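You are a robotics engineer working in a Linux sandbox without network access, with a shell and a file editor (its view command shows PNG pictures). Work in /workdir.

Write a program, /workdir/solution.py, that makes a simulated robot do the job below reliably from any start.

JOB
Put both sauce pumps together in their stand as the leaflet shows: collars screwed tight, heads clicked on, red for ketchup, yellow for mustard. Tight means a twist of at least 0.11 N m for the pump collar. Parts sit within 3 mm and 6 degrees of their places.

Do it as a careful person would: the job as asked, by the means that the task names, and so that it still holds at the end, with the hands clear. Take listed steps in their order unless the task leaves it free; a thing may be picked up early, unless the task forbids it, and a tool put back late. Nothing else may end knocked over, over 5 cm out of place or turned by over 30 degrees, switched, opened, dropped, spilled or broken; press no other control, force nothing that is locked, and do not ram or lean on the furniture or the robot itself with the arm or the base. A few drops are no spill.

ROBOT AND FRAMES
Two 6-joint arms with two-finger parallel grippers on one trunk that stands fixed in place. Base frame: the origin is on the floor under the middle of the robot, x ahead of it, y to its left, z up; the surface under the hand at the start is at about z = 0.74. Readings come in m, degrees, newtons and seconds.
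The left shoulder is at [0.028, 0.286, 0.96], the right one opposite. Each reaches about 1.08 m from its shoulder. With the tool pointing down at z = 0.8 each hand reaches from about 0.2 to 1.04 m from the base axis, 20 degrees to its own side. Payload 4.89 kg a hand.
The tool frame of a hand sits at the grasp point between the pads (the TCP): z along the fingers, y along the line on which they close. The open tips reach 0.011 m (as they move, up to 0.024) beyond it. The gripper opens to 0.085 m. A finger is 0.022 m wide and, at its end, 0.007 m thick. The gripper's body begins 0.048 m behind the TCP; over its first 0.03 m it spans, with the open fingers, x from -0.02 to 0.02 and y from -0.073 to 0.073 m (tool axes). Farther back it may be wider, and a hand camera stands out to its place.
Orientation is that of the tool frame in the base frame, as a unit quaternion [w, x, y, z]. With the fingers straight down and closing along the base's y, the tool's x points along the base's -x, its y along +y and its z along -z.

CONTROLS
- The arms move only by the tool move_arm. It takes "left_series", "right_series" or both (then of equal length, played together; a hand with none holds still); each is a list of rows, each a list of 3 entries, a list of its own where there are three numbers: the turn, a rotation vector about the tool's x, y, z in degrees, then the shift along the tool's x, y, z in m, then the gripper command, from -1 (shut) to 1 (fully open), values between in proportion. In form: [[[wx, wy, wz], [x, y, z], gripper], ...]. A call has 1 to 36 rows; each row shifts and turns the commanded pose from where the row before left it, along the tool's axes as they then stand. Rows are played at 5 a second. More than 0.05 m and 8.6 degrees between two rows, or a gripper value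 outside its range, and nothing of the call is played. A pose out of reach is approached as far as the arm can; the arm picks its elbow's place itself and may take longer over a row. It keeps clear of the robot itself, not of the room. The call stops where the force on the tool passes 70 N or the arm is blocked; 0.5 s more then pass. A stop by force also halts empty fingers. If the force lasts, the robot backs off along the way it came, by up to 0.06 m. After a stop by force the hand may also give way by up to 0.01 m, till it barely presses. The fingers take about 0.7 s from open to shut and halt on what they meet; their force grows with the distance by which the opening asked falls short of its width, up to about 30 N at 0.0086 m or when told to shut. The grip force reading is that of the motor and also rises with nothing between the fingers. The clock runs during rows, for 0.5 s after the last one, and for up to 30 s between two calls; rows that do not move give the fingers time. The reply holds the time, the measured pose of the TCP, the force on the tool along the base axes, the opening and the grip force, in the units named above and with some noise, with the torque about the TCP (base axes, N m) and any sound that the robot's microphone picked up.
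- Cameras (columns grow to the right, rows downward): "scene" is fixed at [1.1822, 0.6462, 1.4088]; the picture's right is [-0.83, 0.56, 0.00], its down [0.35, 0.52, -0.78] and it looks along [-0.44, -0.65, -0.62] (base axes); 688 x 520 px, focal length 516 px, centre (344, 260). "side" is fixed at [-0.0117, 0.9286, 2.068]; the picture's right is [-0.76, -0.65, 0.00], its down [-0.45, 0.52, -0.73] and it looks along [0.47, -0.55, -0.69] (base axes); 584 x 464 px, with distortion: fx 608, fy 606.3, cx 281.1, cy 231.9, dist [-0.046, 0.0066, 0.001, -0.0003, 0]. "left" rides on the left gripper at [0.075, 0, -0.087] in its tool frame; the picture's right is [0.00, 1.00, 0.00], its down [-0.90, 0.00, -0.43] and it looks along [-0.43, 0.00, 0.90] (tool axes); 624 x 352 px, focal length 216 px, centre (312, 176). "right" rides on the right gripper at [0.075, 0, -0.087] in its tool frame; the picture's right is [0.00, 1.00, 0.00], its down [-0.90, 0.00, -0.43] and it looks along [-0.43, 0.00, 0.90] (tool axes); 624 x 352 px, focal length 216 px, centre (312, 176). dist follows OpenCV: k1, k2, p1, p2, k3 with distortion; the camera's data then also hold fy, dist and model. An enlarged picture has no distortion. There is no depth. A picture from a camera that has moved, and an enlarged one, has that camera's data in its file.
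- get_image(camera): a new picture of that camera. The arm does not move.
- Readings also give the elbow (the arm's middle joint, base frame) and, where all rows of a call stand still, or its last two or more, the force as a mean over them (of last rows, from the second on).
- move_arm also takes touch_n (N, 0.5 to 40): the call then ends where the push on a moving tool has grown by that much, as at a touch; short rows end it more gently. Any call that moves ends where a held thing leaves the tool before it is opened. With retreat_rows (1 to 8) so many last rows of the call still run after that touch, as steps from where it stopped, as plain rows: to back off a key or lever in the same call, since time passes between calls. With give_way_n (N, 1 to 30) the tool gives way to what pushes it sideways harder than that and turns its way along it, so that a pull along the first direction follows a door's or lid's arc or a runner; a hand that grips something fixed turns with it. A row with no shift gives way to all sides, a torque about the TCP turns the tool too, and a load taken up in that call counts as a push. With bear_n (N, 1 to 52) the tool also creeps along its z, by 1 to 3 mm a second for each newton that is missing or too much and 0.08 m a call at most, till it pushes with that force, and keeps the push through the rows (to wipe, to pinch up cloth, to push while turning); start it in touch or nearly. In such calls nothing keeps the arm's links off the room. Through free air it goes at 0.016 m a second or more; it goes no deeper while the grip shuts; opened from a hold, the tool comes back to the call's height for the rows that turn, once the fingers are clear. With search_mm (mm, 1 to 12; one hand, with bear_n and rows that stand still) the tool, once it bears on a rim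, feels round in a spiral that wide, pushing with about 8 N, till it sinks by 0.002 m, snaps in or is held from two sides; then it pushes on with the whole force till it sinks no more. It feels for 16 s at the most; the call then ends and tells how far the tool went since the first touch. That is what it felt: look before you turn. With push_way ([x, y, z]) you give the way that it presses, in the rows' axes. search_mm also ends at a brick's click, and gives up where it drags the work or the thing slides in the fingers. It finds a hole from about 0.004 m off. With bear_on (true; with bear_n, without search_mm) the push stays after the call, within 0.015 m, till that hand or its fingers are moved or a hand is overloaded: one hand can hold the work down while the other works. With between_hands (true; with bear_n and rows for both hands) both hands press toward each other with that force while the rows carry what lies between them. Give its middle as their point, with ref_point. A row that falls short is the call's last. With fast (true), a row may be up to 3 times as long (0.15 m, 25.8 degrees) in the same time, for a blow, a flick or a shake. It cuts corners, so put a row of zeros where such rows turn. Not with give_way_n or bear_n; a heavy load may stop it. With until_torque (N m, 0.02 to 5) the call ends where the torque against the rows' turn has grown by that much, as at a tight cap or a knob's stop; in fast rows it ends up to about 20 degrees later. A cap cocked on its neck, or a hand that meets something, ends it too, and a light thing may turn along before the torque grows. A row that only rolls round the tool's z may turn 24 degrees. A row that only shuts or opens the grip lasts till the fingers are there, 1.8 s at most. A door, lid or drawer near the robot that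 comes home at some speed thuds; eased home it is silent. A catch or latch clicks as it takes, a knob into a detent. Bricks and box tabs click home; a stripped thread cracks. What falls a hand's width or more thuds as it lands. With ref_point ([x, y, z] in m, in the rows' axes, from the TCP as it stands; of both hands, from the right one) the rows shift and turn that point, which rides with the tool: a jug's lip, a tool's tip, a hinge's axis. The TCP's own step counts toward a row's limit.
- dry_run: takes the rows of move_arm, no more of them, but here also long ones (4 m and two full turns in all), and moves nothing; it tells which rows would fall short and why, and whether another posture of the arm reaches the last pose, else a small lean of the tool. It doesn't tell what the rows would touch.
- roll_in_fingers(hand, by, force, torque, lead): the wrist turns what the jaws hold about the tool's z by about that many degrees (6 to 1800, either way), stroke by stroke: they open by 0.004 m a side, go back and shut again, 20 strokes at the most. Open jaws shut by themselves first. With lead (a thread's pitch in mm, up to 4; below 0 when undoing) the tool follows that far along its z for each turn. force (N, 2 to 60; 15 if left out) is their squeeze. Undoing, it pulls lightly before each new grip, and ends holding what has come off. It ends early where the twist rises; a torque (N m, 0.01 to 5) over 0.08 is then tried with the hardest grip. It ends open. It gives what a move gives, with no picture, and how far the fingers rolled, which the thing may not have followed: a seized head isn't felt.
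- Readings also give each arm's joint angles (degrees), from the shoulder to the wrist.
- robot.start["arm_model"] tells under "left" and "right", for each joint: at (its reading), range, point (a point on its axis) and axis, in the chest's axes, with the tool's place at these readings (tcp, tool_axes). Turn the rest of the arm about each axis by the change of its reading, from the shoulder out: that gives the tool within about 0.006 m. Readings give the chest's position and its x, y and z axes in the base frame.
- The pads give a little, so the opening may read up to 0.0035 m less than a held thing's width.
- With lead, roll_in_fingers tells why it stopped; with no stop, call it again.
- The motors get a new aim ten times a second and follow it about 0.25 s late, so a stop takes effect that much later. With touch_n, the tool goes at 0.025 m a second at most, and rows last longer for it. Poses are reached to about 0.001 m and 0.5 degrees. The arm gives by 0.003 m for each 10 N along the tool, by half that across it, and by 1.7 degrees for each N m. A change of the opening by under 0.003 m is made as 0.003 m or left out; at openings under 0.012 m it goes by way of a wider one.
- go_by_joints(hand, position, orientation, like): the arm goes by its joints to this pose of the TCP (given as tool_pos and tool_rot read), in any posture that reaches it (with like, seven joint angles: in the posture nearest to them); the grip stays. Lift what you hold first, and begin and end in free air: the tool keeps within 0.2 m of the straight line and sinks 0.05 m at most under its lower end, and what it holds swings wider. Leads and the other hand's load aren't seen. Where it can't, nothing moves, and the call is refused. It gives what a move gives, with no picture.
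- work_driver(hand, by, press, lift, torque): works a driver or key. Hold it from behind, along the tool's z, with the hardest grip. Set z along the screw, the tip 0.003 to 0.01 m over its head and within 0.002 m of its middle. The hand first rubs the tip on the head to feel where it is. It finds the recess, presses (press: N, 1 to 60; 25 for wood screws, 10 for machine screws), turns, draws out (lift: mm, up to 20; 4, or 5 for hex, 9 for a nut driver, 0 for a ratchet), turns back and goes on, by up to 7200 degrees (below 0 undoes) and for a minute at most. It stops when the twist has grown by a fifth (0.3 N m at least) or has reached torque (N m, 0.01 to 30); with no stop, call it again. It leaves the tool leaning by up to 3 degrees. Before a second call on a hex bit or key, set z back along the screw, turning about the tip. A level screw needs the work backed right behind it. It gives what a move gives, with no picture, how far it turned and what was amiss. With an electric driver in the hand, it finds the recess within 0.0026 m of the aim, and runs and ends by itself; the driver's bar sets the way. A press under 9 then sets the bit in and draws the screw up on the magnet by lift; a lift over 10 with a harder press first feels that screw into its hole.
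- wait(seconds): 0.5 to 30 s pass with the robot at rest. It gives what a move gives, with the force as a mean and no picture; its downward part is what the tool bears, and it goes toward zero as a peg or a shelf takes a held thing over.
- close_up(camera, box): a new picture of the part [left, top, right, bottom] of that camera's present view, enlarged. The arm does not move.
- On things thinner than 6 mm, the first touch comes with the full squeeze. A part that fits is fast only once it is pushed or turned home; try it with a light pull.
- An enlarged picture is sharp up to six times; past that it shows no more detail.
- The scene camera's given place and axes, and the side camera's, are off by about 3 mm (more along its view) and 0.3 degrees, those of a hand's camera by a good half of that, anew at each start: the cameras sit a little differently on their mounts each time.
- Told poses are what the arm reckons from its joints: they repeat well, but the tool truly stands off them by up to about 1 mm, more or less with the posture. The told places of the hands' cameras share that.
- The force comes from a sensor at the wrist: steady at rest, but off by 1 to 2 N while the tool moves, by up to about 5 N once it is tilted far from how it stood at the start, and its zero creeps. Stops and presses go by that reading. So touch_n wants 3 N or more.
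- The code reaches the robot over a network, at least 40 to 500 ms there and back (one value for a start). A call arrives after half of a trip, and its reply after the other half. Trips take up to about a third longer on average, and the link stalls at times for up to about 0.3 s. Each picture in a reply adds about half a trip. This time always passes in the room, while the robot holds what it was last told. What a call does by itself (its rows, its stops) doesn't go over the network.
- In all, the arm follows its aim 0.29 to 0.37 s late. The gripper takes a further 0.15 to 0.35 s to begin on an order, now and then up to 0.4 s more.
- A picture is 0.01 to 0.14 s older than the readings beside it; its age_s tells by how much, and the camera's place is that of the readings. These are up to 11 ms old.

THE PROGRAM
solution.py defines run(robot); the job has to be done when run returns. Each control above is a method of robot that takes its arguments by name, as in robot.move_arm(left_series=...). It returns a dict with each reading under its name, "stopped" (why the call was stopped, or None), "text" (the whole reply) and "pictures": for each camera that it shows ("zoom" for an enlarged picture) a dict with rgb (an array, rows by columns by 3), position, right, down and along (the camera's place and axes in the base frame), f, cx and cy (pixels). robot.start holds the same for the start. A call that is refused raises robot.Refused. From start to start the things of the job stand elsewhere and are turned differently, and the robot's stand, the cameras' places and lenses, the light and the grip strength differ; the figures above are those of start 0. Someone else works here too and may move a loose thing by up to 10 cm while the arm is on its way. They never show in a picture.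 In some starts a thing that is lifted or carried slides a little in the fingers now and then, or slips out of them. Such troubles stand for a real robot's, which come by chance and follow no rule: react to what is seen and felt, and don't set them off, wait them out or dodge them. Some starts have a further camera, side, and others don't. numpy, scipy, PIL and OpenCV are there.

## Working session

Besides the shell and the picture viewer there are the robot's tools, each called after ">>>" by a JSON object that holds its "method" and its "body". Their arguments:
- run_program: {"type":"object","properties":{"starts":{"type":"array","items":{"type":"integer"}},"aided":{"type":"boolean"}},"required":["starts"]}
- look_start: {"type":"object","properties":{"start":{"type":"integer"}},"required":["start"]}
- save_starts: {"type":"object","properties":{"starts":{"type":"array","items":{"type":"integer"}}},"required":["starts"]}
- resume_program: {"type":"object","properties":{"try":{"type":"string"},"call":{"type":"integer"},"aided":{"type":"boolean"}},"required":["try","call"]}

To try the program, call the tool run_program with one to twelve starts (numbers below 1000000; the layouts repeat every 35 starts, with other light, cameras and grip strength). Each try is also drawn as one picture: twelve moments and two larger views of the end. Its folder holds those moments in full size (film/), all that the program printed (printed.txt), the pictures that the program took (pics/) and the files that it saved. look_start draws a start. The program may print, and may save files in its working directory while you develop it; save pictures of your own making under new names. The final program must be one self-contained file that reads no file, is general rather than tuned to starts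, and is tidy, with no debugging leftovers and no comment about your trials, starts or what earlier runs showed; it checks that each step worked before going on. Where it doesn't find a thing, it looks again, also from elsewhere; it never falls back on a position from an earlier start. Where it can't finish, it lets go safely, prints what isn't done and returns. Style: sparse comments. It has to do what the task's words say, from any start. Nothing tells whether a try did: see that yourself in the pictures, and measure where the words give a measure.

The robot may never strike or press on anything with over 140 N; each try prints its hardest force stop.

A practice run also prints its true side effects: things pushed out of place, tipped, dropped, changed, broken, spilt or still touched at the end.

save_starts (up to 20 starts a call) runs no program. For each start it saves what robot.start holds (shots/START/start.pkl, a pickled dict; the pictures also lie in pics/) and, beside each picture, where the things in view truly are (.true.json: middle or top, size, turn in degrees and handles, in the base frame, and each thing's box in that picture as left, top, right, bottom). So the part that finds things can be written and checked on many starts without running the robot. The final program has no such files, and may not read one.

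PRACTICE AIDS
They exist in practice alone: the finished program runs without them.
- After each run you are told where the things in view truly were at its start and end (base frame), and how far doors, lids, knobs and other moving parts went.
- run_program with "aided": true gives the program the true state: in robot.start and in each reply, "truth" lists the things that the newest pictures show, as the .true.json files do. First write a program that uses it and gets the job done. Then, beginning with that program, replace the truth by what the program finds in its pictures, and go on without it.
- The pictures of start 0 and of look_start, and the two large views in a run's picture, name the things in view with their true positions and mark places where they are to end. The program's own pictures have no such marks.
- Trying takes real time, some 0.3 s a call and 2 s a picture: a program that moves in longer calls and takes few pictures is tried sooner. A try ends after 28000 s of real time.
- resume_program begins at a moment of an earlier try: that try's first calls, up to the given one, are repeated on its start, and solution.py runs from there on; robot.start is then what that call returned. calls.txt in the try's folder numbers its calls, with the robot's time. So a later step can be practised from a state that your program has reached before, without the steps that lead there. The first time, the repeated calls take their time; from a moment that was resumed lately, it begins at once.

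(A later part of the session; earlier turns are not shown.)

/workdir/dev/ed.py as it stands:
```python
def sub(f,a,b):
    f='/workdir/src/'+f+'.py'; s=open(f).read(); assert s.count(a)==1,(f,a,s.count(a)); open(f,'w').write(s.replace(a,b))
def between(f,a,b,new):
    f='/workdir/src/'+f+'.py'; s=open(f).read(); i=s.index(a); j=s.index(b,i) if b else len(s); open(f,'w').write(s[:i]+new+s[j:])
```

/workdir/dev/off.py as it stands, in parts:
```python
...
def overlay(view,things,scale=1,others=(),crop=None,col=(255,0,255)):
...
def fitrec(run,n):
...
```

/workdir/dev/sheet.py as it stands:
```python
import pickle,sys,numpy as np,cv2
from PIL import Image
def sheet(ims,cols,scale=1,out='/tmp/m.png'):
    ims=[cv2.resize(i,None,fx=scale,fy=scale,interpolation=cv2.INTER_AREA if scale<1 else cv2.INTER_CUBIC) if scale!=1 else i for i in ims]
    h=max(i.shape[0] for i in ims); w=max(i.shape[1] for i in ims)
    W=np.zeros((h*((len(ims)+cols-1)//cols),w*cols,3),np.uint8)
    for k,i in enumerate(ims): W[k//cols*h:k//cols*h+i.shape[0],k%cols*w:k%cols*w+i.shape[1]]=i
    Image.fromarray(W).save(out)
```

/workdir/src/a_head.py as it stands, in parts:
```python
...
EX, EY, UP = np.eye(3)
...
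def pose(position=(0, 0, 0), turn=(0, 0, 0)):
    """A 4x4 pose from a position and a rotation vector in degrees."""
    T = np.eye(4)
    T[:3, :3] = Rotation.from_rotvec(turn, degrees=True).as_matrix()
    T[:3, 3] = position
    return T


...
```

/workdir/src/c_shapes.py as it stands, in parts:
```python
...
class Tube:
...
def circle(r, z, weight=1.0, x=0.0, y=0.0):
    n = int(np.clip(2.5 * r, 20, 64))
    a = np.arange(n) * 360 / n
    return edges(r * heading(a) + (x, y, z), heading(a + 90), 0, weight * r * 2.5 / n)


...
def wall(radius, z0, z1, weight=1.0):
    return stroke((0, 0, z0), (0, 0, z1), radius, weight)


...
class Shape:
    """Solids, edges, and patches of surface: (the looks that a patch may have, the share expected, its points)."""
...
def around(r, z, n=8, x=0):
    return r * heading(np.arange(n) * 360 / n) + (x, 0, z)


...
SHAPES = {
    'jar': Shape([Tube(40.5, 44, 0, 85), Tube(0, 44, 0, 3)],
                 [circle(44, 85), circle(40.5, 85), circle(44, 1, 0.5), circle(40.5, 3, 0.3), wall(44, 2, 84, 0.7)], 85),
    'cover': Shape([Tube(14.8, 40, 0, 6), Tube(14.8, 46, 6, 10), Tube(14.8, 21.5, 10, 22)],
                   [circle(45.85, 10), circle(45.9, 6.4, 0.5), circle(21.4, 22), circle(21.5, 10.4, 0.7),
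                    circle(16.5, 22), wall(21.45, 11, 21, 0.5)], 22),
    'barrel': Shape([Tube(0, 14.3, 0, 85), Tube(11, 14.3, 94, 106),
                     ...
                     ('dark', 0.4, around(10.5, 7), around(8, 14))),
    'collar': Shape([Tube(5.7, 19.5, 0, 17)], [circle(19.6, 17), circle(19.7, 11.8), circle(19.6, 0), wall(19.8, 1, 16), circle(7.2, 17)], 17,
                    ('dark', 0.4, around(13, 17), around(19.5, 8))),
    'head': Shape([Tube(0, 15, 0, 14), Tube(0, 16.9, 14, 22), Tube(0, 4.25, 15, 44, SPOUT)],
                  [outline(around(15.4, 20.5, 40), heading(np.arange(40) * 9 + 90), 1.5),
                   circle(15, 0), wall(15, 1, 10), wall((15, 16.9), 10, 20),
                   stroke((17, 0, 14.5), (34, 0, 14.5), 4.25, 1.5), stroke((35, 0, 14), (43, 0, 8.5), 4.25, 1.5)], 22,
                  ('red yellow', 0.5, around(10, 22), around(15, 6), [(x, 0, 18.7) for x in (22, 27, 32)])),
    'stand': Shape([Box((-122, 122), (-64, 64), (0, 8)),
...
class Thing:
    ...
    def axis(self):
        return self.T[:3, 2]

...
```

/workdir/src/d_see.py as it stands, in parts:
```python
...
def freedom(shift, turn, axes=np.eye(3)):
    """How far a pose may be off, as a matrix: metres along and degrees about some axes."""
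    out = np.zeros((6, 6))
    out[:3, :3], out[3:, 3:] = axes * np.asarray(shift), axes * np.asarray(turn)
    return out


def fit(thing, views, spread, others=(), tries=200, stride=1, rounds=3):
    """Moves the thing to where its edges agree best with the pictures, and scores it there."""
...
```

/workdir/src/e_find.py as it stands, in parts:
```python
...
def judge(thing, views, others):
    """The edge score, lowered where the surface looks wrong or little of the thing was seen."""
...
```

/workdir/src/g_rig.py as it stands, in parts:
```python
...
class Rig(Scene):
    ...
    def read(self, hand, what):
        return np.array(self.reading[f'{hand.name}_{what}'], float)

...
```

```bash
cd /workdir; cat dev/resume.py dev/build.py; ls dev; grep -n "thud" runs/02[2-4]_start*/log.txt | cut -c1-150; grep -A3 "slipped out" runs/02[2-4]_start*/log.txt | grep -E "inspect" | cut -c1-170
```

```text
import sys,subprocess,pickle,base64
run,call,body=sys.argv[1:4]
state=base64.b64encode(open(f'/workdir/runs/{run}/state/{call}.pkl','rb').read())
open('/tmp/_res.py','w').write(f'''
import base64
def run(robot):
    S=pickle.loads(base64.b64decode({state!r}))
    spy=debug('start',robot)
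    start=dict(robot.start); start['pictures']={{n:robot.get_image(camera=n)['pictures'][n] for n in SIDE}}
    spy.start=start
    job=Job(spy)
    for n,d in S['hands'].items():
        vars(job.hands[n]).update({{k:v for k,v in d.items() if k in ('aim','gap','grip','mount_error','calm')}})
    job.things=[Thing(*t[:3]) for t in S['things']]
    for t,s in zip(job.things,S['things']): t.score=s[3] if len(s)>3 else 0.4
    for p,d in zip(job.pumps,S['pumps']): p.parts={{k:job.things[i] for k,i in d.items()}}
    resumed(job,robot)

'''+open(body).read())
subprocess.run(['python3','/workdir/dev/build.py','/tmp/_res.py'])
import glob,re,sys,py_compile
src=''.join(open(f).read().rstrip('\n')+'\n\n\n' if i else open(f).read().rstrip('\n')+'\n\n\n' for i,f in enumerate(sorted(glob.glob('/workdir/src/[a-y]_*.py'))))
src=re.sub(r'\n{4,}','\n\n\n',src).rstrip('\n')+'\n'
if 'final' in sys.argv:
    src=''.join(l for l in src.splitlines(True) if not re.match(r'\s*(debug\(|self\.tried)',l))
else:
    src=src.replace('job = Job(robot)',"job = Job(debug('start', robot))").replace("debug('note', f'=== {kind} {pump.colour}')","debug('note', f'=== {kind} {pump.colour}', self)")
    src+=open('/workdir/dev/debug.py').read()
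    for a in sys.argv[1:]: src+='\n'+open(a).read()
open('/workdir/solution.py','w').write(src); py_compile.compile('/workdir/solution.py',doraise=True); print(len(src.splitlines()),'lines')
base0.py
build.py
collect1.py
debug.py
e1.py
e2.py
e3.py
e3h.py
e4.py
e5.py
e6.py
e7.py
e8.py
e9.py
ed.py
mk.sh
mont.py
off.py
ov.py
pics.py
rect.py
resume.py
sheet.py
sidev.py
stat.py
t10.py
t11.py
t7.py
t9.py
tplan.py
twrench.py
runs/022_start0/log.txt:91:    [137 t274.9] left at [ 773.3   13.7  895.4] F [ 0.1 -0.2  0.4] gap 27.9 {}  ['heard: thud']
runs/022_start15/log.txt:101:    [175 t356.6] left at [ 778.4  151.   896.8] F [ 0.6  0.4  0.8] gap 28.1 {}  ['heard: thud']
runs/022_start15/log.txt:113:    [192 t392.9] right at [ 773.5   30.4  896.1] F [ 0.3 -0.1  0.7] gap 27.6 {}  ['heard: thud']
runs/022_start3/log.txt:91:    [138 t315.9] left at [ 810.4   69.4  895.2] F [-0.4 -1.   0.8] gap 28.3 {}  ['heard: thud']
runs/022_start3/log.txt:103:    [155 t353.1] right at [811.  -48.3 897.7] F [-0.1  0.6  0.5] gap 28.3 {}  ['heard: thud']
runs/022_start8/log.txt:99:    [173 t317.8] left at [ 701.3   97.4  895.9] F [ 0.6 -0.1 -0.1] gap 28.1 {}  ['heard: thud']
runs/022_start8/log.txt:111:    [190 t348.2] right at [690.1 -23.  895.8] F [-0.1  0.2  0.3] gap 28.1 {}  ['heard: thud']
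runs/023_start0/log.txt:113:    [193 t370.9] right at [740.3 -94.9 898.1] F [ 0.3  1.8  2. ] gap 28.3 {}  ['heard: thud']
runs/023_start13/log.txt:96:    [143 t284.4] left at [ 669.2 -123.4  896.7] F [ 0.8  0.7  1. ] gap 28.1 {}  ['heard: thud']
runs/023_start15/log.txt:107:    [208 t404.5] left at [ 777.3  149.2  895.1] F [ 0.2  0.2  0.4] gap 28.1 {}  ['heard: thud']
runs/023_start15/log.txt:119:    [225 t439.6] right at [ 774.5   30.6  895.7] F [ 0.5  0.1  1. ] gap 27.6 {}  ['heard: thud']
runs/023_start15/log.txt:151:    [274 t560.0] left at [ 910.1  385.7  844.9] F [ 0.  -0.2  0.5] gap 0.0 {} stopped in row 18 (left hand): the held thi
runs/023_start25/log.txt:110:    [159 t305.9] right at [775.2 -78.6 895.8] F [-0.2  0.2  0.1] gap 27.9 {}  ['heard: thud']
runs/023_start26/log.txt:110:    [183 t343.8] left at [799.1 -43.9 896.3] F [-0.2  0.8 -0.1] gap 28.1 {}  ['heard: thud']
runs/023_start26/log.txt:122:    [201 t385.8] right at [ 747.1 -154.9  895.8] F [ 0.  -0.1 -0.1] gap 28.1 {}  ['heard: thud']
runs/023_start27/log.txt:91:    [137 t261.8] left at [ 652.8  108.8  895.8] F [ 0.1  0.4  1. ] gap 28.1 {}  ['heard: thud']
runs/023_start27/log.txt:103:    [154 t293.8] right at [ 770.    83.8  896.1] F [ 0.1  0.   0.1] gap 28.1 {}  ['heard: thud']
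runs/023_start3/log.txt:91:    [137 t311.9] left at [ 812.5   69.4  895.7] F [-0.3 -0.7  0.9] gap 28.3 {}  ['heard: thud']
runs/023_start3/log.txt:103:    [154 t349.5] right at [810.6 -50.1 897.1] F [-0.6  0.3  0.2] gap 28.1 {}  ['heard: thud']
runs/023_start30/log.txt:109:    [185 t331.4] left at [ 879.9  118.2  895.9] F [ 0.1 -0.6 -0.3] gap 28.1 {}  ['heard: thud']
runs/023_start4/log.txt:104:    [156 t305.4] right at [762.7 -67.3 896.4] F [ 0.5  0.3  0.4] gap 27.6 {}  ['heard: thud']
runs/023_start5/log.txt:91:    [185 t359.0] left at [ 704.7   71.2  896. ] F [ 0.8  0.4  0.8] gap 28.3 {}  ['heard: thud']
runs/023_start5/log.txt:105:    [205 t400.6] right at [706.  -45.6 897.6] F [-0.6  0.2  0.7] gap 28.0 {}  ['heard: thud']
runs/023_start7/log.txt:93:    [139 t302.1] left at [ 779.3  112.3  897.3] F [-0.4  0.2  0.2] gap 28.4 {}  ['heard: thud']
runs/023_start7/log.txt:105:    [156 t337.5] right at [779.6 -10.6 895.9] F [ 0.7 -0.1  0.4] gap 28.0 {}  ['heard: thud']
runs/024_start1/log.txt:106:    [159 t302.8] right at [ 646.5 -122.6  894.8] F [-0.3  0.9  0.5] gap 28.1 {}  ['heard: thud']
runs/024_start1/log.txt:265:    [383 t801.8] right at [ 680.2 -350.7  924.5] F [ 0.5  0.4 -0.7] gap 0.0 {} stopped in row 7 (right hand): the held thi
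runs/024_start12/log.txt:91:    [138 t298.3] left at [ 828.7  163.8  895.7] F [-0.4  0.2  0.4] gap 27.9 {}  ['heard: thud']
runs/024_start14/log.txt:91:    [137 t279.5] left at [ 764.9  157.3  895.1] F [ 0.   0.1 -0.2] gap 28.0 {}  ['heard: thud']
runs/024_start15/log.txt:94:    [140 t289.3] left at [ 774.3  150.9  896.1] F [ 0.1  0.2  0.8] gap 28.1 {}  ['heard: thud']
runs/024_start15/log.txt:109:    [160 t326.1] right at [ 774.3   30.2  896.4] F [ 0.1  0.4  1.3] gap 27.6 {}  ['heard: thud']
runs/024_start2/log.txt:91:    [137 t251.9] left at [ 748.6   70.3  896.1] F [-0.4  0.4  0.2] gap 28.1 {}  ['heard: thud']
runs/024_start2/log.txt:103:    [154 t281.7] right at [731.1 -51.  895.6] F [ 0.1 -0.2 -0.3] gap 28.1 {}  ['heard: thud']
runs/024_start27/log.txt:74:    [116 t221.9] right at [ 778.4   77.8  984.3] F [ 0.   0.1 -0.1] gap 0.0 {} stopped in row 12 (right hand): the held th
runs/024_start27/log.txt:112:    [194 t363.1] right at [ 772.9   84.7  895.8] F [ 0.5 -0.1  0.6] gap 28.1 {}  ['heard: thud']
runs/024_start30/log.txt:234:    [353 t704.2] left at [ 880.6  117.4  976.5] F [ 0.1  0.2 -0.9] gap 0.0 {} stopped in row 16 (left hand): the held thi
runs/024_start33/log.txt:92:    [138 t289.0] left at [ 812.7  177.   896.2] F [-0.1 -0.5  0.5] gap 28.1 {}  ['heard: thud']
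runs/024_start33/log.txt:104:    [156 t330.0] left at [ 808.6   57.9  894.9] F [ 0.6  0.5  0.2] gap 28.1 {}  ['heard: thud']
runs/024_start34/log.txt:124:    [236 t527.2] right at [ 728.9 -179.8  896. ] F [-0.7 -0.2 -0.1] gap 27.7 {}  ['heard: thud']
runs/024_start6/log.txt:91:    [139 t267.0] left at [ 725.    65.1  894.8] F [ 0.1 -0.1  0.1] gap 27.9 {}  ['heard: thud']
runs/024_start6/log.txt:103:    [156 t300.3] right at [721.2 -53.9 897. ] F [-0.9  0.1  2. ] gap 28.6 {}  ['heard: thud']
runs/024_start7/log.txt:91:    [137 t297.2] left at [ 780.3  110.9  897. ] F [ 0.3 -0.1  0.1] gap 28.4 {}  ['heard: thud']
runs/024_start7/log.txt:103:    [154 t333.6] right at [778.6 -10.1 896.4] F [ 0.8  0.5  0.3] gap 28.0 {}  ['heard: thud']
runs/024_start9/log.txt:104:    [149 t273.5] left at [ 634.4   56.9  895.3] F [ 0.  -0.4 -0.2] gap 28.0 {}  ['heard: thud']
runs/024_start9/log.txt:118:    [168 t308.3] right at [688.2 -49.1 894.8] F [-0.5  0.7  0.7] gap 28.0 {}  ['heard: thud']
runs/023_start15/log.txt-    #21 inspect cover s0.73 seen 0.80 judged 0.61 moved [-0.2  0.8 -0.5] 1.2d tilt 0.3 TRUE err [ 1.8  0.5 -2.1] tilt 0
runs/023_start15/log.txt-    #23 inspect cover s0.67 seen 0.80 judged 0.56 moved [-0.4  0.5 -0. ] 0.8d tilt 0.2 TRUE err [ 2.   0.  -1.8] tilt 0
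runs/023_start15/log.txt-    #74 inspect plunger s0.44 seen 0.70 judged 0.36 moved [-4.3  0.9 -0. ] 0.4d tilt 87.3 TRUE err [ 1.3 -0.5  1. ] tilt 86
runs/024_start1/log.txt-    #130 inspect head s0.45 seen 0.48 judged 0.34 moved [ 0.6 -1.1 -0.2] 0.1d tilt 0.3 TRUE err [  -1.2 -371.2 -164.3] tilt 3
runs/024_start27/log.txt-    #39 inspect barrel s0.65 seen 0.61 judged 0.53 moved [-0.6  0.5 -2. ] 1.3d tilt 86.7 TRUE err [-0.9 -0.4 -1.2] tilt 87
runs/024_start30/log.txt-    #105 inspect collar s0.34 seen 0.66 judged 0.28 moved [-0.7 -0.2  0.2] 0.1d tilt 0.1 TRUE err [-0.9  0.4  0.4] tilt 180
runs/024_start34/log.txt-    #28 inspect cover s0.60 seen 0.80 judged 0.51 moved [-0.9 -0.6  0. ] 0.4d tilt 0.7 TRUE err [-1.4 -0.4 -1.6] tilt 0
```

```bash
cd /workdir; export OMP_NUM_THREADS=1 OPENBLAS_NUM_THREADS=1; cat > /tmp/e3.py <<'E'
exec(open('/workdir/dev/ed.py').read())
sub('c_shapes','''    'collar': Shape([Tube(5.7, 19.5, 0, 17)], [circle(19.6, 17), circle(19.7, 11.8), circle(19.6, 0), wall(19.8, 1, 16), circle(7.2, 17)], 17,
                    ('dark', 0.4, around(13, 17), around(19.5, 8))),
''','''    'collar': Shape([Tube(15, 19.5, 0, 12), Tube(5.7, 19.5, 12, 17)],
                    [circle(19.6, 17), circle(19.7, 11.8), circle(19.6, 0), wall(19.8, 1, 16), circle(7.2, 17),
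                     circle(15.2, 0), circle(7.2, 12)], 17,
                    ('dark', 0.4, around(13, 17), around(19.5, 8), around(17.3, 0))),
''')
sub('c_shapes','''                   circle(15, 0), wall(15, 1, 10),''','''                   circle(15, 0), circle(6, 0, 2), wall(15, 1, 10),''')
sub('c_shapes','''around(10, 22), around(15, 6), [(x''','''around(10, 22), around(15, 6), around(10, 0), [(x''')
sub('c_shapes','''                    circle(16.5, 22), wall(21.45, 11, 21, 0.5)], 22),''','''                    circle(16.5, 22), wall(21.45, 11, 21, 0.5), circle(39.5, 0, 0.7), circle(15, 0)], 22),''')
E
python3 /tmp/e3.py; cat > /tmp/f1.py <<'E'
exec(open('/workdir/dev/off.py').read())
import re
from multiprocessing import Pool
def one(a):
    run,n=a; R=fitrec(run,n); k=R['kind']; T=R['before']; V=R['V']; o=[]
    if abs(T[2,2])<0.7: return ''
    for S in (T,T@pose(UP*SHAPES[k].height,EX*180)):
        t=Thing(k,S); spread=freedom((0.003,0.003,0.001),(1,1,5) if abs(t.axis[2])>0.999 else 4)
        fit(t,V,spread,R['others'],600); o.append((t.score,judge(t,V,R['others'])))
    return f'{k} {run[1:3]}/{run[9:]}#{n} {o[0][0]:.2f}/{o[0][1]:.2f} flip {o[1][0]:.2f}/{o[1][1]:.2f} d {o[1][1]-o[0][1]:.2f}'
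L=[(f.split('/')[-2],int(m[1])) for f in sorted(glob.glob('/workdir/runs/02[34]_start*/log.txt')) for m in re.finditer(r'#(\d+) inspect (collar|head|cover)',open(f).read())]
with Pool(2) as p: out=[x for x in p.map(one,L) if x]
for k in ('collar','head','cover'):
    x=sorted([o for o in out if o.startswith(k)],key=lambda o:-float(o.split()[-1])); print(len(x)); print('\n'.join(x[:14 if k=='collar' else 5])); print('  ...',x[len(x)//2])
E
python3 /tmp/f1.py
```

```text
56
collar 24/30#175 0.34/0.26 flip 0.37/0.30 d 0.04
collar 24/30#105 0.34/0.26 flip 0.36/0.29 d 0.03
collar 24/30#135 0.34/0.26 flip 0.36/0.29 d 0.03
collar 24/30#145 0.35/0.26 flip 0.36/0.29 d 0.03
collar 24/30#115 0.32/0.24 flip 0.34/0.27 d 0.02
collar 24/30#125 0.35/0.27 flip 0.36/0.28 d 0.02
collar 24/1#95 0.01/0.00 flip 0.03/0.01 d 0.01
collar 24/30#155 0.35/0.26 flip 0.34/0.27 d 0.01
collar 24/30#165 0.34/0.26 flip 0.34/0.27 d 0.01
collar 23/30#88 0.01/0.01 flip 0.02/0.01 d 0.00
collar 23/13#88 0.41/0.25 flip 0.24/0.20 d -0.05
collar 23/5#92 0.50/0.28 flip 0.36/0.21 d -0.08
collar 23/13#102 0.34/0.26 flip 0.21/0.17 d -0.09
collar 23/29#103 0.36/0.28 flip 0.23/0.19 d -0.09
  ... collar 23/26#92 0.43/0.33 flip 0.26/0.21 d -0.12
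42
head 24/1#130 0.45/0.33 flip 0.65/0.52 d 0.19
head 24/1#162 0.24/0.16 flip 0.14/0.11 d -0.05
head 24/2#108 0.58/0.42 flip 0.42/0.33 d -0.09
head 24/27#114 0.55/0.40 flip 0.39/0.31 d -0.09
head 23/26#124 0.48/0.35 flip 0.28/0.22 d -0.13
  ... head 24/14#123 0.69/0.50 flip 0.34/0.27 d -0.22
52
cover 23/25#23 0.57/0.46 flip 0.40/0.30 d -0.16
cover 23/13#26 0.58/0.46 flip 0.36/0.28 d -0.18
cover 24/27#23 0.53/0.43 flip 0.33/0.25 d -0.18
cover 23/15#30 0.57/0.46 flip 0.34/0.26 d -0.19
cover 23/26#23 0.61/0.49 flip 0.38/0.29 d -0.19
  ... cover 24/34#28 0.60/0.48 flip 0.34/0.26 d -0.22
```

```bash
cd /workdir; export OMP_NUM_THREADS=1 OPENBLAS_NUM_THREADS=1; cat > /tmp/f2.py <<'E'
exec(open('/workdir/dev/off.py').read())
ims=[]
for run,n in (('024_start30',105),('024_start30',115),('024_start1',130)):
    R=fitrec(run,n); k=R['kind']; V=R['V']; t=Thing(k,R['before']@pose(UP*SHAPES[k].height,EX*180))
    fit(t,V,freedom((0.003,0.003,0.001),2),R['others'],600); v=V[0]
    if k=='collar': v.rgb=np.clip(v.rgb*2.5,0,255)
    ims.append(np.vstack([overlay(v,x,crop=(t.middle,0.026,480)) for x in ([],[t])]))
cv2.imwrite('/tmp/m.png',np.hstack(ims)[...,::-1])
E
python3 /tmp/f2.py
```

```text
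(no output)
```

View /tmp/m.png

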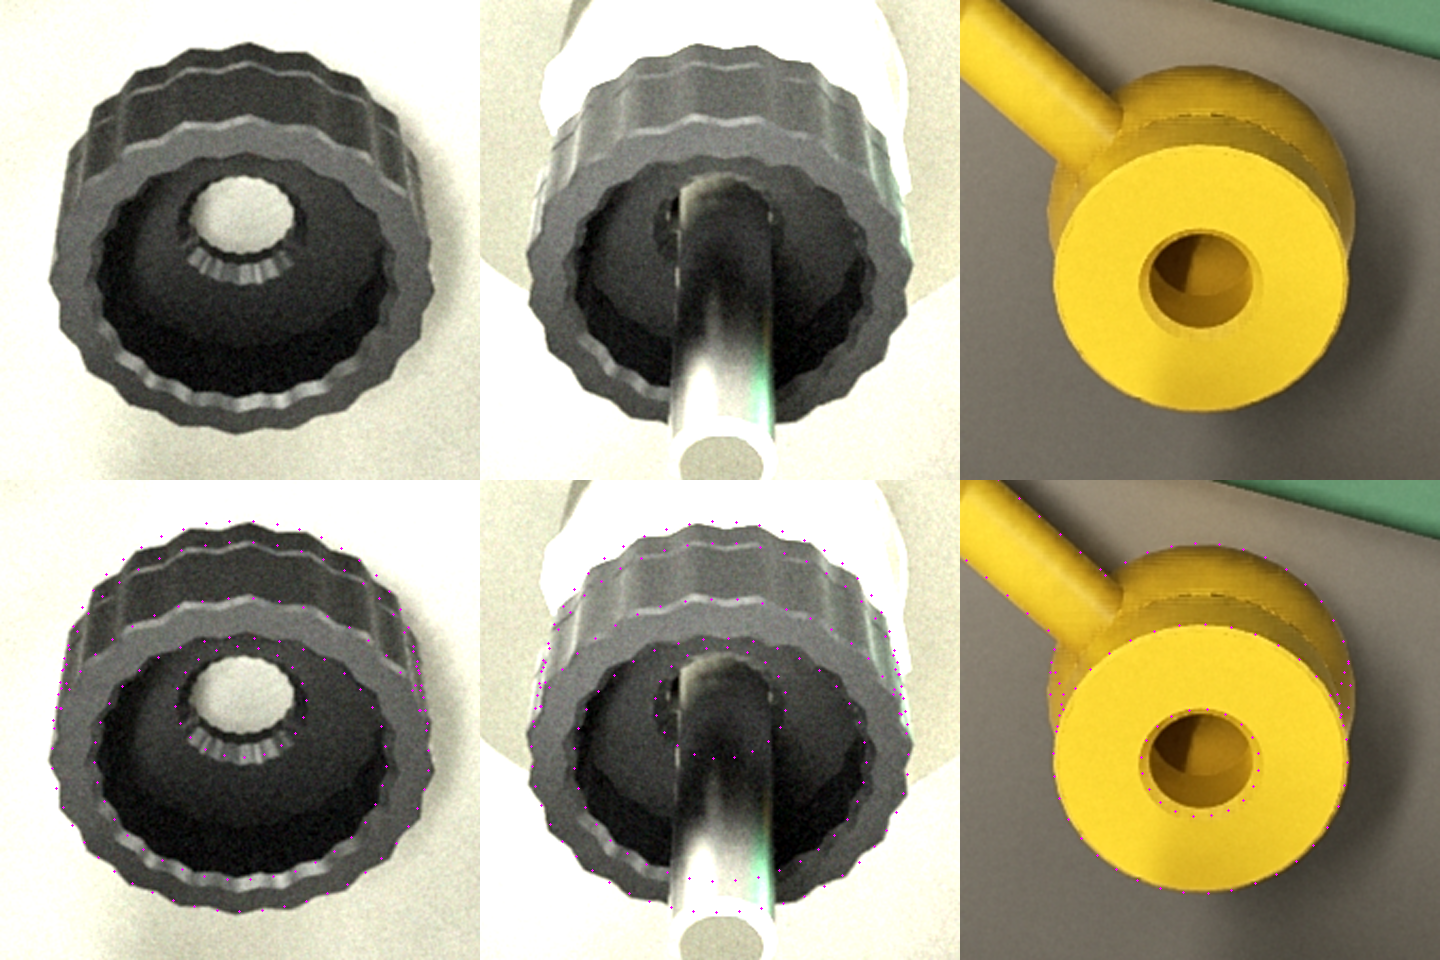

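```bash
cd /workdir; wc -l src/*.py; mkdir -p bak/src_024b; cp src/*.py bak/src_024b/; cat src/a_head.py src/b_arm.py src/c_shapes.py
```

```text
  113 src/a_head.py
   56 src/b_arm.py
  230 src/c_shapes.py
  166 src/d_see.py
  216 src/e_find.py
  440 src/f_plan.py
  168 src/g_rig.py
  500 src/h_job.py
 1889 total
"""Assembles two sauce pumps in their stand, using the hand cameras and the wrist force sensors."""
from collections import namedtuple
from contextlib import contextmanager, suppress
from functools import lru_cache
from itertools import cycle, product

import cv2
import numpy as np
from scipy.spatial.transform import Rotation

MM = 0.001
TABLE = 0.74
OPEN = 0.085
EX, EY, UP = np.eye(3)
SIDE = {'left': 1, 'right': -1}
OTHER = {'left': 'right', 'right': 'left'}


class Trouble(Exception):
    """A step did not work."""


class Missing(Trouble):
    """A thing is not where it was thought to be."""


# ---------------------------------------------------------------- poses

def unit(v):
    v = np.asarray(v, float)
    return v / np.maximum(np.linalg.norm(v, axis=-1, keepdims=True), 1e-12)


def dot(a, b):
    return np.sum(a * b, axis=-1)


def heading(degrees):
    a = np.radians(degrees)
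    return np.stack([np.cos(a), np.sin(a), np.zeros_like(a)], -1)


def bearing(v):
    return np.degrees(np.arctan2(v[..., 1], v[..., 0]))


def wrap(degrees, period=360):
    return (degrees + period / 2) % period - period / 2


def angle(a, b):
    return np.degrees(np.arccos(np.clip(dot(unit(a), unit(b)), -1, 1)))


def pose(position=(0, 0, 0), turn=(0, 0, 0)):
    """A 4x4 pose from a position and a rotation vector in degrees."""
    T = np.eye(4)
    T[:3, :3] = Rotation.from_rotvec(turn, degrees=True).as_matrix()
    T[:3, 3] = position
    return T


def frame(position, z, x):
    """The pose whose z axis is z and whose x axis comes nearest to x."""
    position, z, x = np.broadcast_arrays(position, unit(z), x)
    x = unit(x - z * dot(z, x)[..., None])
    T = np.zeros(z.shape[:-1] + (4, 4))
    T[..., :3, :], T[..., 3, 3] = np.stack([x, np.cross(z, x), z, position], -1), 1
    return T


def spin(degrees):
    return frame(np.zeros(3), UP, heading(np.asarray(degrees, float)))


def inverse(T):
    return np.linalg.inv(T)


def apply(T, points):
    return points @ np.swapaxes(T[..., :3, :3], -1, -2) + T[..., None, :3, 3]


def at(T, x=0.0, y=0.0, z=0.0):
    return T[..., :3, :] @ np.array([x, y, z, 1.0])


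def shifted(T, shift):
    T = T.copy()
    T[..., :3, 3] += shift
    return T


def turned(T, point, turn):
    """T turned about a point by a rotation vector, both in the base frame."""
    return pose(point, turn) @ shifted(T, -np.asarray(point))


def turn_between(A, B):
    return Rotation.from_matrix(A[:3, :3].T @ B[:3, :3]).as_rotvec(degrees=True)


def close(A, B, shift, turn):
    return np.linalg.norm(A[:3, 3] - B[:3, 3]) < shift and np.linalg.norm(turn_between(A, B)) < turn


def line(A, B, step=0.04, turn=8.0):
    """Poses on the straight way from A to B, without A."""
    shift, rotvec = B[:3, 3] - A[:3, 3], turn_between(A, B)
    n = int(max(1, np.ceil(np.linalg.norm(shift) / step), np.ceil(np.linalg.norm(rotvec) / turn)))
    return [shifted(A @ pose(turn=rotvec * k / n), shift * k / n) for k in range(1, n + 1)]


# ---------------------------------------------------------------- the arms

UPPER_ARM, FOREARM, ARM_OFFSET, WRIST, HAND = 0.425, 0.3922, 0.1337, 0.1, 0.242
JOINT_LOW = np.array([-120, -60, 14, -55, 12, -170])
JOINT_HIGH = np.array([120, 100, 150, 262, 168, 170])


def shoulder(hand):
    return np.array([0.06, 0.42 * SIDE[hand], 0.96])


def joints_for(hand, T):
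    """Joint angles for tool poses, and by how many degrees they stay within the safe range."""
    side, x, z = SIDE[hand], T[..., :3, 0], T[..., :3, 2]
    wrist = T[..., :3, 3] - HAND * z - shoulder(hand)
    radius = np.hypot(wrist[..., 0], wrist[..., 1])
    pan = bearing(wrist) + side * np.degrees(np.arcsin(np.minimum(ARM_OFFSET / radius, 1)))
    out, across = heading(pan), heading(pan + 90)
    link = unit(np.cross(z, across))
    far, high = dot(wrist - WRIST * link, out), (wrist - WRIST * link)[..., 2]
    bend = (far ** 2 + high ** 2 - UPPER_ARM ** 2 - FOREARM ** 2) / (2 * UPPER_ARM * FOREARM)
    elbow = np.arccos(np.clip(bend, -1, 1))
    lift = np.arctan2(far, high) - np.arctan2(FOREARM * np.sin(elbow), UPPER_ARM + FOREARM * np.cos(elbow))
    pitch = np.arctan2(link[..., 2], dot(link, out))
    swing = np.pi / 2 + side * np.arcsin(np.clip(dot(z, across), -1, 1))
    roll = side * np.arctan2(dot(np.cross(link, x), z), -dot(link, x))
    q = np.degrees(np.stack([-side * np.radians(pan), lift, elbow, lift + elbow + pitch, swing, roll], -1))
    off_forearm = 136 + 0.35 * np.abs(q[..., 3] - 180) - q[..., 4]
    return q, np.minimum(np.minimum(q - JOINT_LOW, JOINT_HIGH - q).min(-1), off_forearm)


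def arm_at(hand, q):
    """Tool poses for joint angles, and the corners of the arm from the shoulder to the gripper."""
    side = SIDE[hand]
    out, across = heading(-side * q[..., 0]), heading(90 - side * q[..., 0])
    _, lift, elbow, wrist, swing, roll = np.moveaxis(np.radians(q)[..., None], -2, 0)
    pitch, swing, roll = wrist - lift - elbow, side * (swing - np.pi / 2), side * roll
    first = shoulder(hand) + UPPER_ARM * (np.sin(lift) * out + np.cos(lift) * UP)
    second = first + FOREARM * (np.sin(lift + elbow) * out + np.cos(lift + elbow) * UP)
    third = second - side * ARM_OFFSET * across
    link = np.cos(pitch) * out + np.sin(pitch) * UP
    z = np.cos(swing) * np.cross(across, link) + np.sin(swing) * across
    x = -np.cos(roll) * link + np.sin(roll) * np.cross(z, link)
    fourth = third + WRIST * link
    T = np.zeros(q.shape[:-1] + (4, 4))
    T[..., :3, :] = np.stack([x, np.cross(z, x), z, fourth + HAND * z], -1)
    T[..., 3, 3] = 1
    corners = [shoulder(hand) + 0 * z, first, second, third, fourth, fourth + 0.1 * z]
    return T, np.stack(corners, -2)


def fingertip(gap):
    """How far the fingers reach beyond the TCP at this opening."""
    return -0.0329 + np.sqrt(0.0572 ** 2 - (gap / 2 - 0.0054) ** 2)


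# ---------------------------------------------------------------- shapes (given in mm)

class Tube:
    def __init__(self, inner, outer, z0, z1, T=np.eye(4)):
        self.inner, self.outer, self.half = inner * MM, outer * MM, (z1 - z0) * MM / 2
        self.T = T @ pose((0, 0, (z0 + z1) * MM / 2))
        self.reach = np.hypot(self.outer, self.half)

    def distance(self, p):
        r = np.hypot(p[..., 0], p[..., 1])
        a = np.maximum(r - self.outer, self.inner - r) if self.inner else r - self.outer
        b = np.abs(p[..., 2]) - self.half
        return np.hypot(np.maximum(a, 0), np.maximum(b, 0)) + np.minimum(np.maximum(a, b), 0)

    def blocks(self, p, way, slack):
        ends = (np.array([[-1], [1]]) * (self.half - slack) - p[:, 2]) / (way[:, 2] + 1e-12)
        t0, t1 = np.maximum(ends.min(0), 0), np.minimum(ends.max(0), 1)
        nearest = -dot(p[:, :2], way[:, :2]) / (dot(way[:, :2], way[:, :2]) + 1e-12)
        t = np.stack([t0, t1, np.clip(nearest, t0, t1)])
        r = np.hypot(p[:, 0] + t * way[:, 0], p[:, 1] + t * way[:, 1])
        hollow = self.inner + slack if self.inner else 0
        return (t0 < t1) & (r.min(0) < self.outer - slack) & (r.max(0) > hollow)

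    def skin(self, step):
        heights = np.linspace(-self.half, self.half, int(np.ceil(2 * self.half / step)) + 1)
        return apply(self.T, np.vstack([around(self.outer, z, int(6 * self.outer / step) + 6) for z in heights]))


class Ball:
    def __init__(self, radius):
        self.reach = radius

    def distance(self, p):
        return np.linalg.norm(p, axis=-1) - self.reach


class Box:
    def __init__(self, x, y, z, T=np.eye(4)):
        low, high = np.sort(np.array([x, y, z]) * MM).T
        self.half = (high - low) / 2
        self.T = T @ pose((low + high) / 2)
        self.reach = np.linalg.norm(self.half)

    def distance(self, p):
        q = np.abs(p) - self.half
        return np.linalg.norm(np.maximum(q, 0), axis=-1) + np.minimum(q.max(-1), 0)

    def blocks(self, p, way, slack):
        ends = (np.array([-1, 1])[:, None, None] * (self.half - slack) - p) / (way + 1e-12)
        return np.maximum(ends.min(0).max(1), 0) < np.minimum(ends.max(0).min(1), 1)

    def skin(self, step):
        axes = [np.linspace(-h, h, int(np.ceil(2 * h / step)) + 1) for h in self.half]
        p = np.stack(np.meshgrid(*axes), -1).reshape(-1, 3)
        return apply(self.T, p[self.distance(p) > -1e-9])


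# An edge sample is a row: point, tangent, radius, weight. With a radius it stands for the outline of a
# round body about that point, which depends on where the camera is.

def edges(points, tangents, radius=0.0, weight=1.0):
    out = np.zeros((len(points), 8))
    out[:, :3], out[:, 3:6], out[:, 6], out[:, 7] = points * MM, unit(tangents), radius * MM, weight
    return out


def outline(points, tangents, radius, weight=1.0):
    return np.vstack([edges(points, tangents, radius * side, weight) for side in (1, -1)])


def circle(r, z, weight=1.0, x=0.0, y=0.0):
    n = int(np.clip(2.5 * r, 20, 64))
    a = np.arange(n) * 360 / n
    return edges(r * heading(a) + (x, y, z), heading(a + 90), 0, weight * r * 2.5 / n)


def stroke(a, b, radius=0.0, weight=1.0, step=2.5):
    a, b = np.array(a, float), np.array(b, float)
    n = max(2, int(np.linalg.norm(b - a) / step))
    points = a + (b - a) * (np.arange(n)[:, None] + 0.5) / n
    if np.any(radius):
        return outline(points, b - a, np.linspace(*np.broadcast_to(radius, 2), n), weight)
    return edges(points, b - a, 0, weight)


def wall(radius, z0, z1, weight=1.0):
    return stroke((0, 0, z0), (0, 0, z1), radius, weight)


def polygon(corners, weight=1.0, step=2.5):
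    return np.vstack([stroke(a, b, 0, weight, step) for a, b in zip(corners, np.roll(corners, 1, 0))])


def rectangle(x, y, z, weight=1.0, step=8.0):
    return polygon(np.array([(x, y, z), (-x, y, z), (-x, -y, z), (x, -y, z)]), weight, step)


def hexagon(z):
    return 22.5 * heading(30 + 60 * np.arange(6)) + (0, 0, z)


def coil():
    turns = np.linspace(0, 8, 153)
    points = 9.15 * heading(360 * turns) + np.outer(np.interp(turns, (0, 0.9, 7.1, 8), (0.8, 2, 48, 49.2)), UP)
    return outline(points, np.gradient(points, axis=0), 0.85, 0.5)


def sphere(r):
    k = np.arange(24)
    z = (k + 0.5) / 24
    return outline(np.tile((0.0, 0.0, r), (24, 1)), np.sqrt(1 - z * z)[:, None] * heading(137.5 * k) + np.outer(z, UP), r)


class Shape:
    """Solids, edges, and patches of surface: (the looks that a patch may have, the share expected, its points)."""

    def __init__(self, solids, lines, height, *patches):
        self.solids, self.edges, self.height = solids, np.vstack(lines), height * MM
        self.patches = [(looks.split(), share, np.vstack(points) * MM) for looks, share, *points in patches]


def around(r, z, n=8, x=0):
    return r * heading(np.arange(n) * 360 / n) + (x, 0, z)


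def board(side):
    rings = [(-20.5, -69.5, 11.5, 14.7, 16), (-20.5, 0.5, 12, 15.3, 23), (-20.5, 75.5, 16, 19.3, 26), (-95.5, -74.5, 4.5, 8, 15)]
    solids = [Tube(inner, outer, 8, top, pose((x * MM, side * y * MM, 0))) for x, y, inner, outer, top in rings]
    rims = [circle(r, top, 1, x, side * y) for x, y, inner, outer, top in rings for r in (inner, outer)]
    return Shape([Box((-139.5, 139.5), (-121.5, 121.5), (0, 8)), *solids], [rectangle(139.5, 121.5, 8, 2), *rims], 8,
                 ('blue green', 0.5, around(100, 8, 12)))


def leaflet():
    page = frame((0, 0, 0), (-np.sqrt(3), 0, 1), -EY)
    lines = [((-w, h, 0), (w, h, 0)) for w, h in ((211, 1), (201, 9), (201, 97))]
    lines += [((x, 9, 0), (x, 97, 0)) for x in (-211, -201, -101.5, 49.5, 201, 211)]
    lines = [stroke(*apply(page, np.array(ends)), step=8) for ends in lines]
    lines.append(polygon(apply(page, np.array([(59.5, 12, 0), (193.5, 12, 0), (193.5, 80, 0), (59.5, 80, 0)])), 2, 8))
    lines += [polygon(apply(page, around(26, 0, 12, x) + 46 * EY), 1, 7) for x in (93.5, 158.5)]
    spots = [(colour, 0.4, apply(page, around(4, 0, 4, x) + 46 * EY)) for colour, x in (('red', 93.5), ('yellow', 158.5))]
    return Shape([Box((-215, 215), (0, 310), (-100, 0), page)], lines, 0, *spots)


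SPOUT = frame((0, 0, 14.5 * MM), EX, UP)
WELLS = {'red': -60, 'yellow': 60}
SHAPES = {
    'jar': Shape([Tube(40.5, 44, 0, 85), Tube(0, 44, 0, 3)],
                 [circle(44, 85), circle(40.5, 85), circle(44, 1, 0.5), circle(40.5, 3, 0.3), wall(44, 2, 84, 0.7)], 85),
    'cover': Shape([Tube(14.8, 40, 0, 6), Tube(14.8, 46, 6, 10), Tube(14.8, 21.5, 10, 22)],
                   [circle(45.85, 10), circle(45.9, 6.4, 0.5), circle(21.4, 22), circle(21.5, 10.4, 0.7),
                    circle(16.5, 22), wall(21.45, 11, 21, 0.5), circle(39.5, 0, 0.7), circle(15, 0)], 22),
    'barrel': Shape([Tube(0, 14.3, 0, 85), Tube(11, 14.3, 94, 106),
                     *(Box((-19.5, 19.5), (-11.25, 11.25), (85, 94), spin(way)) for way in (0, 60, 120))],
                    [circle(14, 106), circle(12.25, 106), circle(14.3, 1, 0.7), circle(14.3, 24, 0.3), wall(14.3, 2, 84, 0.8),
                     wall(14.5, 95, 105, 0.5), polygon(hexagon(94)), polygon(hexagon(85), 0.7),
                     *(stroke(a, b, 0, 0.7) for a, b in zip(hexagon(85), hexagon(94)))], 106),
    'ball': Shape([Tube(0, 7, 2, 14)], [sphere(8), circle(5.8, 11, 2)], 16, ('glitter', 1, around(5, 8), around(2, 8, 3))),
    'spring': Shape([Tube(8.4, 10, 0, 50)], [coil()], 50, ('glitter', 1, *(around(7, z, 4) for z in range(1, 50, 6)))),
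    'plunger': Shape([Tube(0, 10.5, 0, 14), Tube(0, 5, 14, 78)],
                     [circle(10.5, 14), circle(10.5, 1), wall(10.5, 2, 13), wall(5, 15, 76), circle(5, 77), circle(4, 78)], 78,
                     ('dark', 0.4, around(10.5, 7), around(8, 14))),
    'collar': Shape([Tube(15, 19.5, 0, 12), Tube(5.7, 19.5, 12, 17)],
                    [circle(19.6, 17), circle(19.7, 11.8), circle(19.6, 0), wall(19.8, 1, 16), circle(7.2, 17),
                     circle(15.2, 0), circle(7.2, 12)], 17,
                    ('dark', 0.4, around(13, 17), around(19.5, 8), around(17.3, 0))),
    'head': Shape([Tube(0, 15, 0, 14), Tube(0, 16.9, 14, 22), Tube(0, 4.25, 15, 44, SPOUT)],
                  [outline(around(15.4, 20.5, 40), heading(np.arange(40) * 9 + 90), 1.5),
                   circle(15, 0), circle(6, 0, 2), wall(15, 1, 10), wall((15, 16.9), 10, 20),
                   stroke((17, 0, 14.5), (34, 0, 14.5), 4.25, 1.5), stroke((35, 0, 14), (43, 0, 8.5), 4.25, 1.5)], 22,
                  ('red yellow', 0.5, around(10, 22), around(15, 6), around(10, 0), [(x, 0, 18.7) for x in (22, 27, 32)])),
    'stand': Shape([Box((-122, 122), (-64, 64), (0, 8)),
                    *(Tube(inner, 49.4, 8, top, pose((x * MM, 0, 0))) for x in WELLS.values() for inner, top in ((0, 42), (45.3, 47.7), (47.3, 50)))],
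                   [rectangle(121.4, 63.3, 7.7, 1.5), *(stroke((x, 0, 15), (x, 0, 43), 49.5) for x in WELLS.values()),
                    *(circle(r, z, 1, x) for x in WELLS.values() for r, z in ((45.3, 47.7), (47.3, 50), (48.9, 50), (49.5, 44.3), (49.5, 14.1)))], 50,
                   *((colour, 0.1, around(49.9, 26, 24, x), around(49.9, 33, 24, x)) for colour, x in WELLS.items())),
    'left board': board(1), 'right board': board(-1), 'leaflet': leaflet(),
}


def gripper_boxes(gap):
    tip, half = fingertip(gap) / MM, gap / MM / 2
    boxes = []
    for s in (1, -1):
        boxes += [Box((-11, 11), (s * half, s * (half + 7.5)), (tip - 38, tip - 2)),
                  Box((-9, 9), (s * half, s * (half + 7.5)), (tip - 2, tip)),
                  Box((-7, 7), (s * (half + 7.5), s * (half + 13)), (tip - 40, tip - 6)),
                  Box((-14, 14), (s * half, s * (half + 32)), (tip - 56, tip - 38))]
    wide = max(half + 33, 66)
    return boxes + [Box((-20, 20), (-wide, wide), (-100, tip - 56)), Box((-38, 38), (-38, 38), (-145, -98)),
                    Box((-56, -20), (-18, 18), (-127, -82)), Box((20, 101), (-22, 22), (-125, -84))]


def finger_boxes(gap):
    """What the hand's own camera sees of the gripper."""
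    boxes, tip, half = gripper_boxes(gap), fingertip(gap) / MM, gap / MM / 2
    links = [Box((-20, 20), (s * min(half - 1, 12), s * max(half + 33, 66)), (-100, tip - 56)) for s in (1, -1)]
    return boxes[:8] + links + [Box((-20, 20), (-20, 20), (-100, -70))]


class Thing:
    def __init__(self, kind, T, colour=None, shape=None):
        self.kind, self.T, self.colour = kind, T, colour
        self.shape = shape or SHAPES[kind]
        self.score = 0.0

    @property
    def axis(self):
        return self.T[:3, 2]

    @property
    def middle(self):
        return at(self.T, z=self.shape.height / 2)

    def solids(self):
        return [(self.T @ s.T, s) for s in self.shape.solids]


def pads(gap):
    """The outline of the finger pads as the hand's own camera sees it."""
    tip, lines = fingertip(gap) / MM, []
    for side in (1, -1):
        inner, outer = side * gap / MM / 2, side * (gap / MM / 2 + 6.4)
        lines += [stroke((9.9, inner, tip - 0.9), (9.9, outer, tip - 0.9), weight=2, step=0.7),
                  stroke((7, inner, tip), (-7, inner, tip), step=1),
                  stroke((-11, inner, tip - 4), (-11, inner, tip - 30), step=1),
                  stroke((11, outer, tip - 4), (11, outer, tip - 12), step=1)]
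    return Shape([], lines, 0)
```

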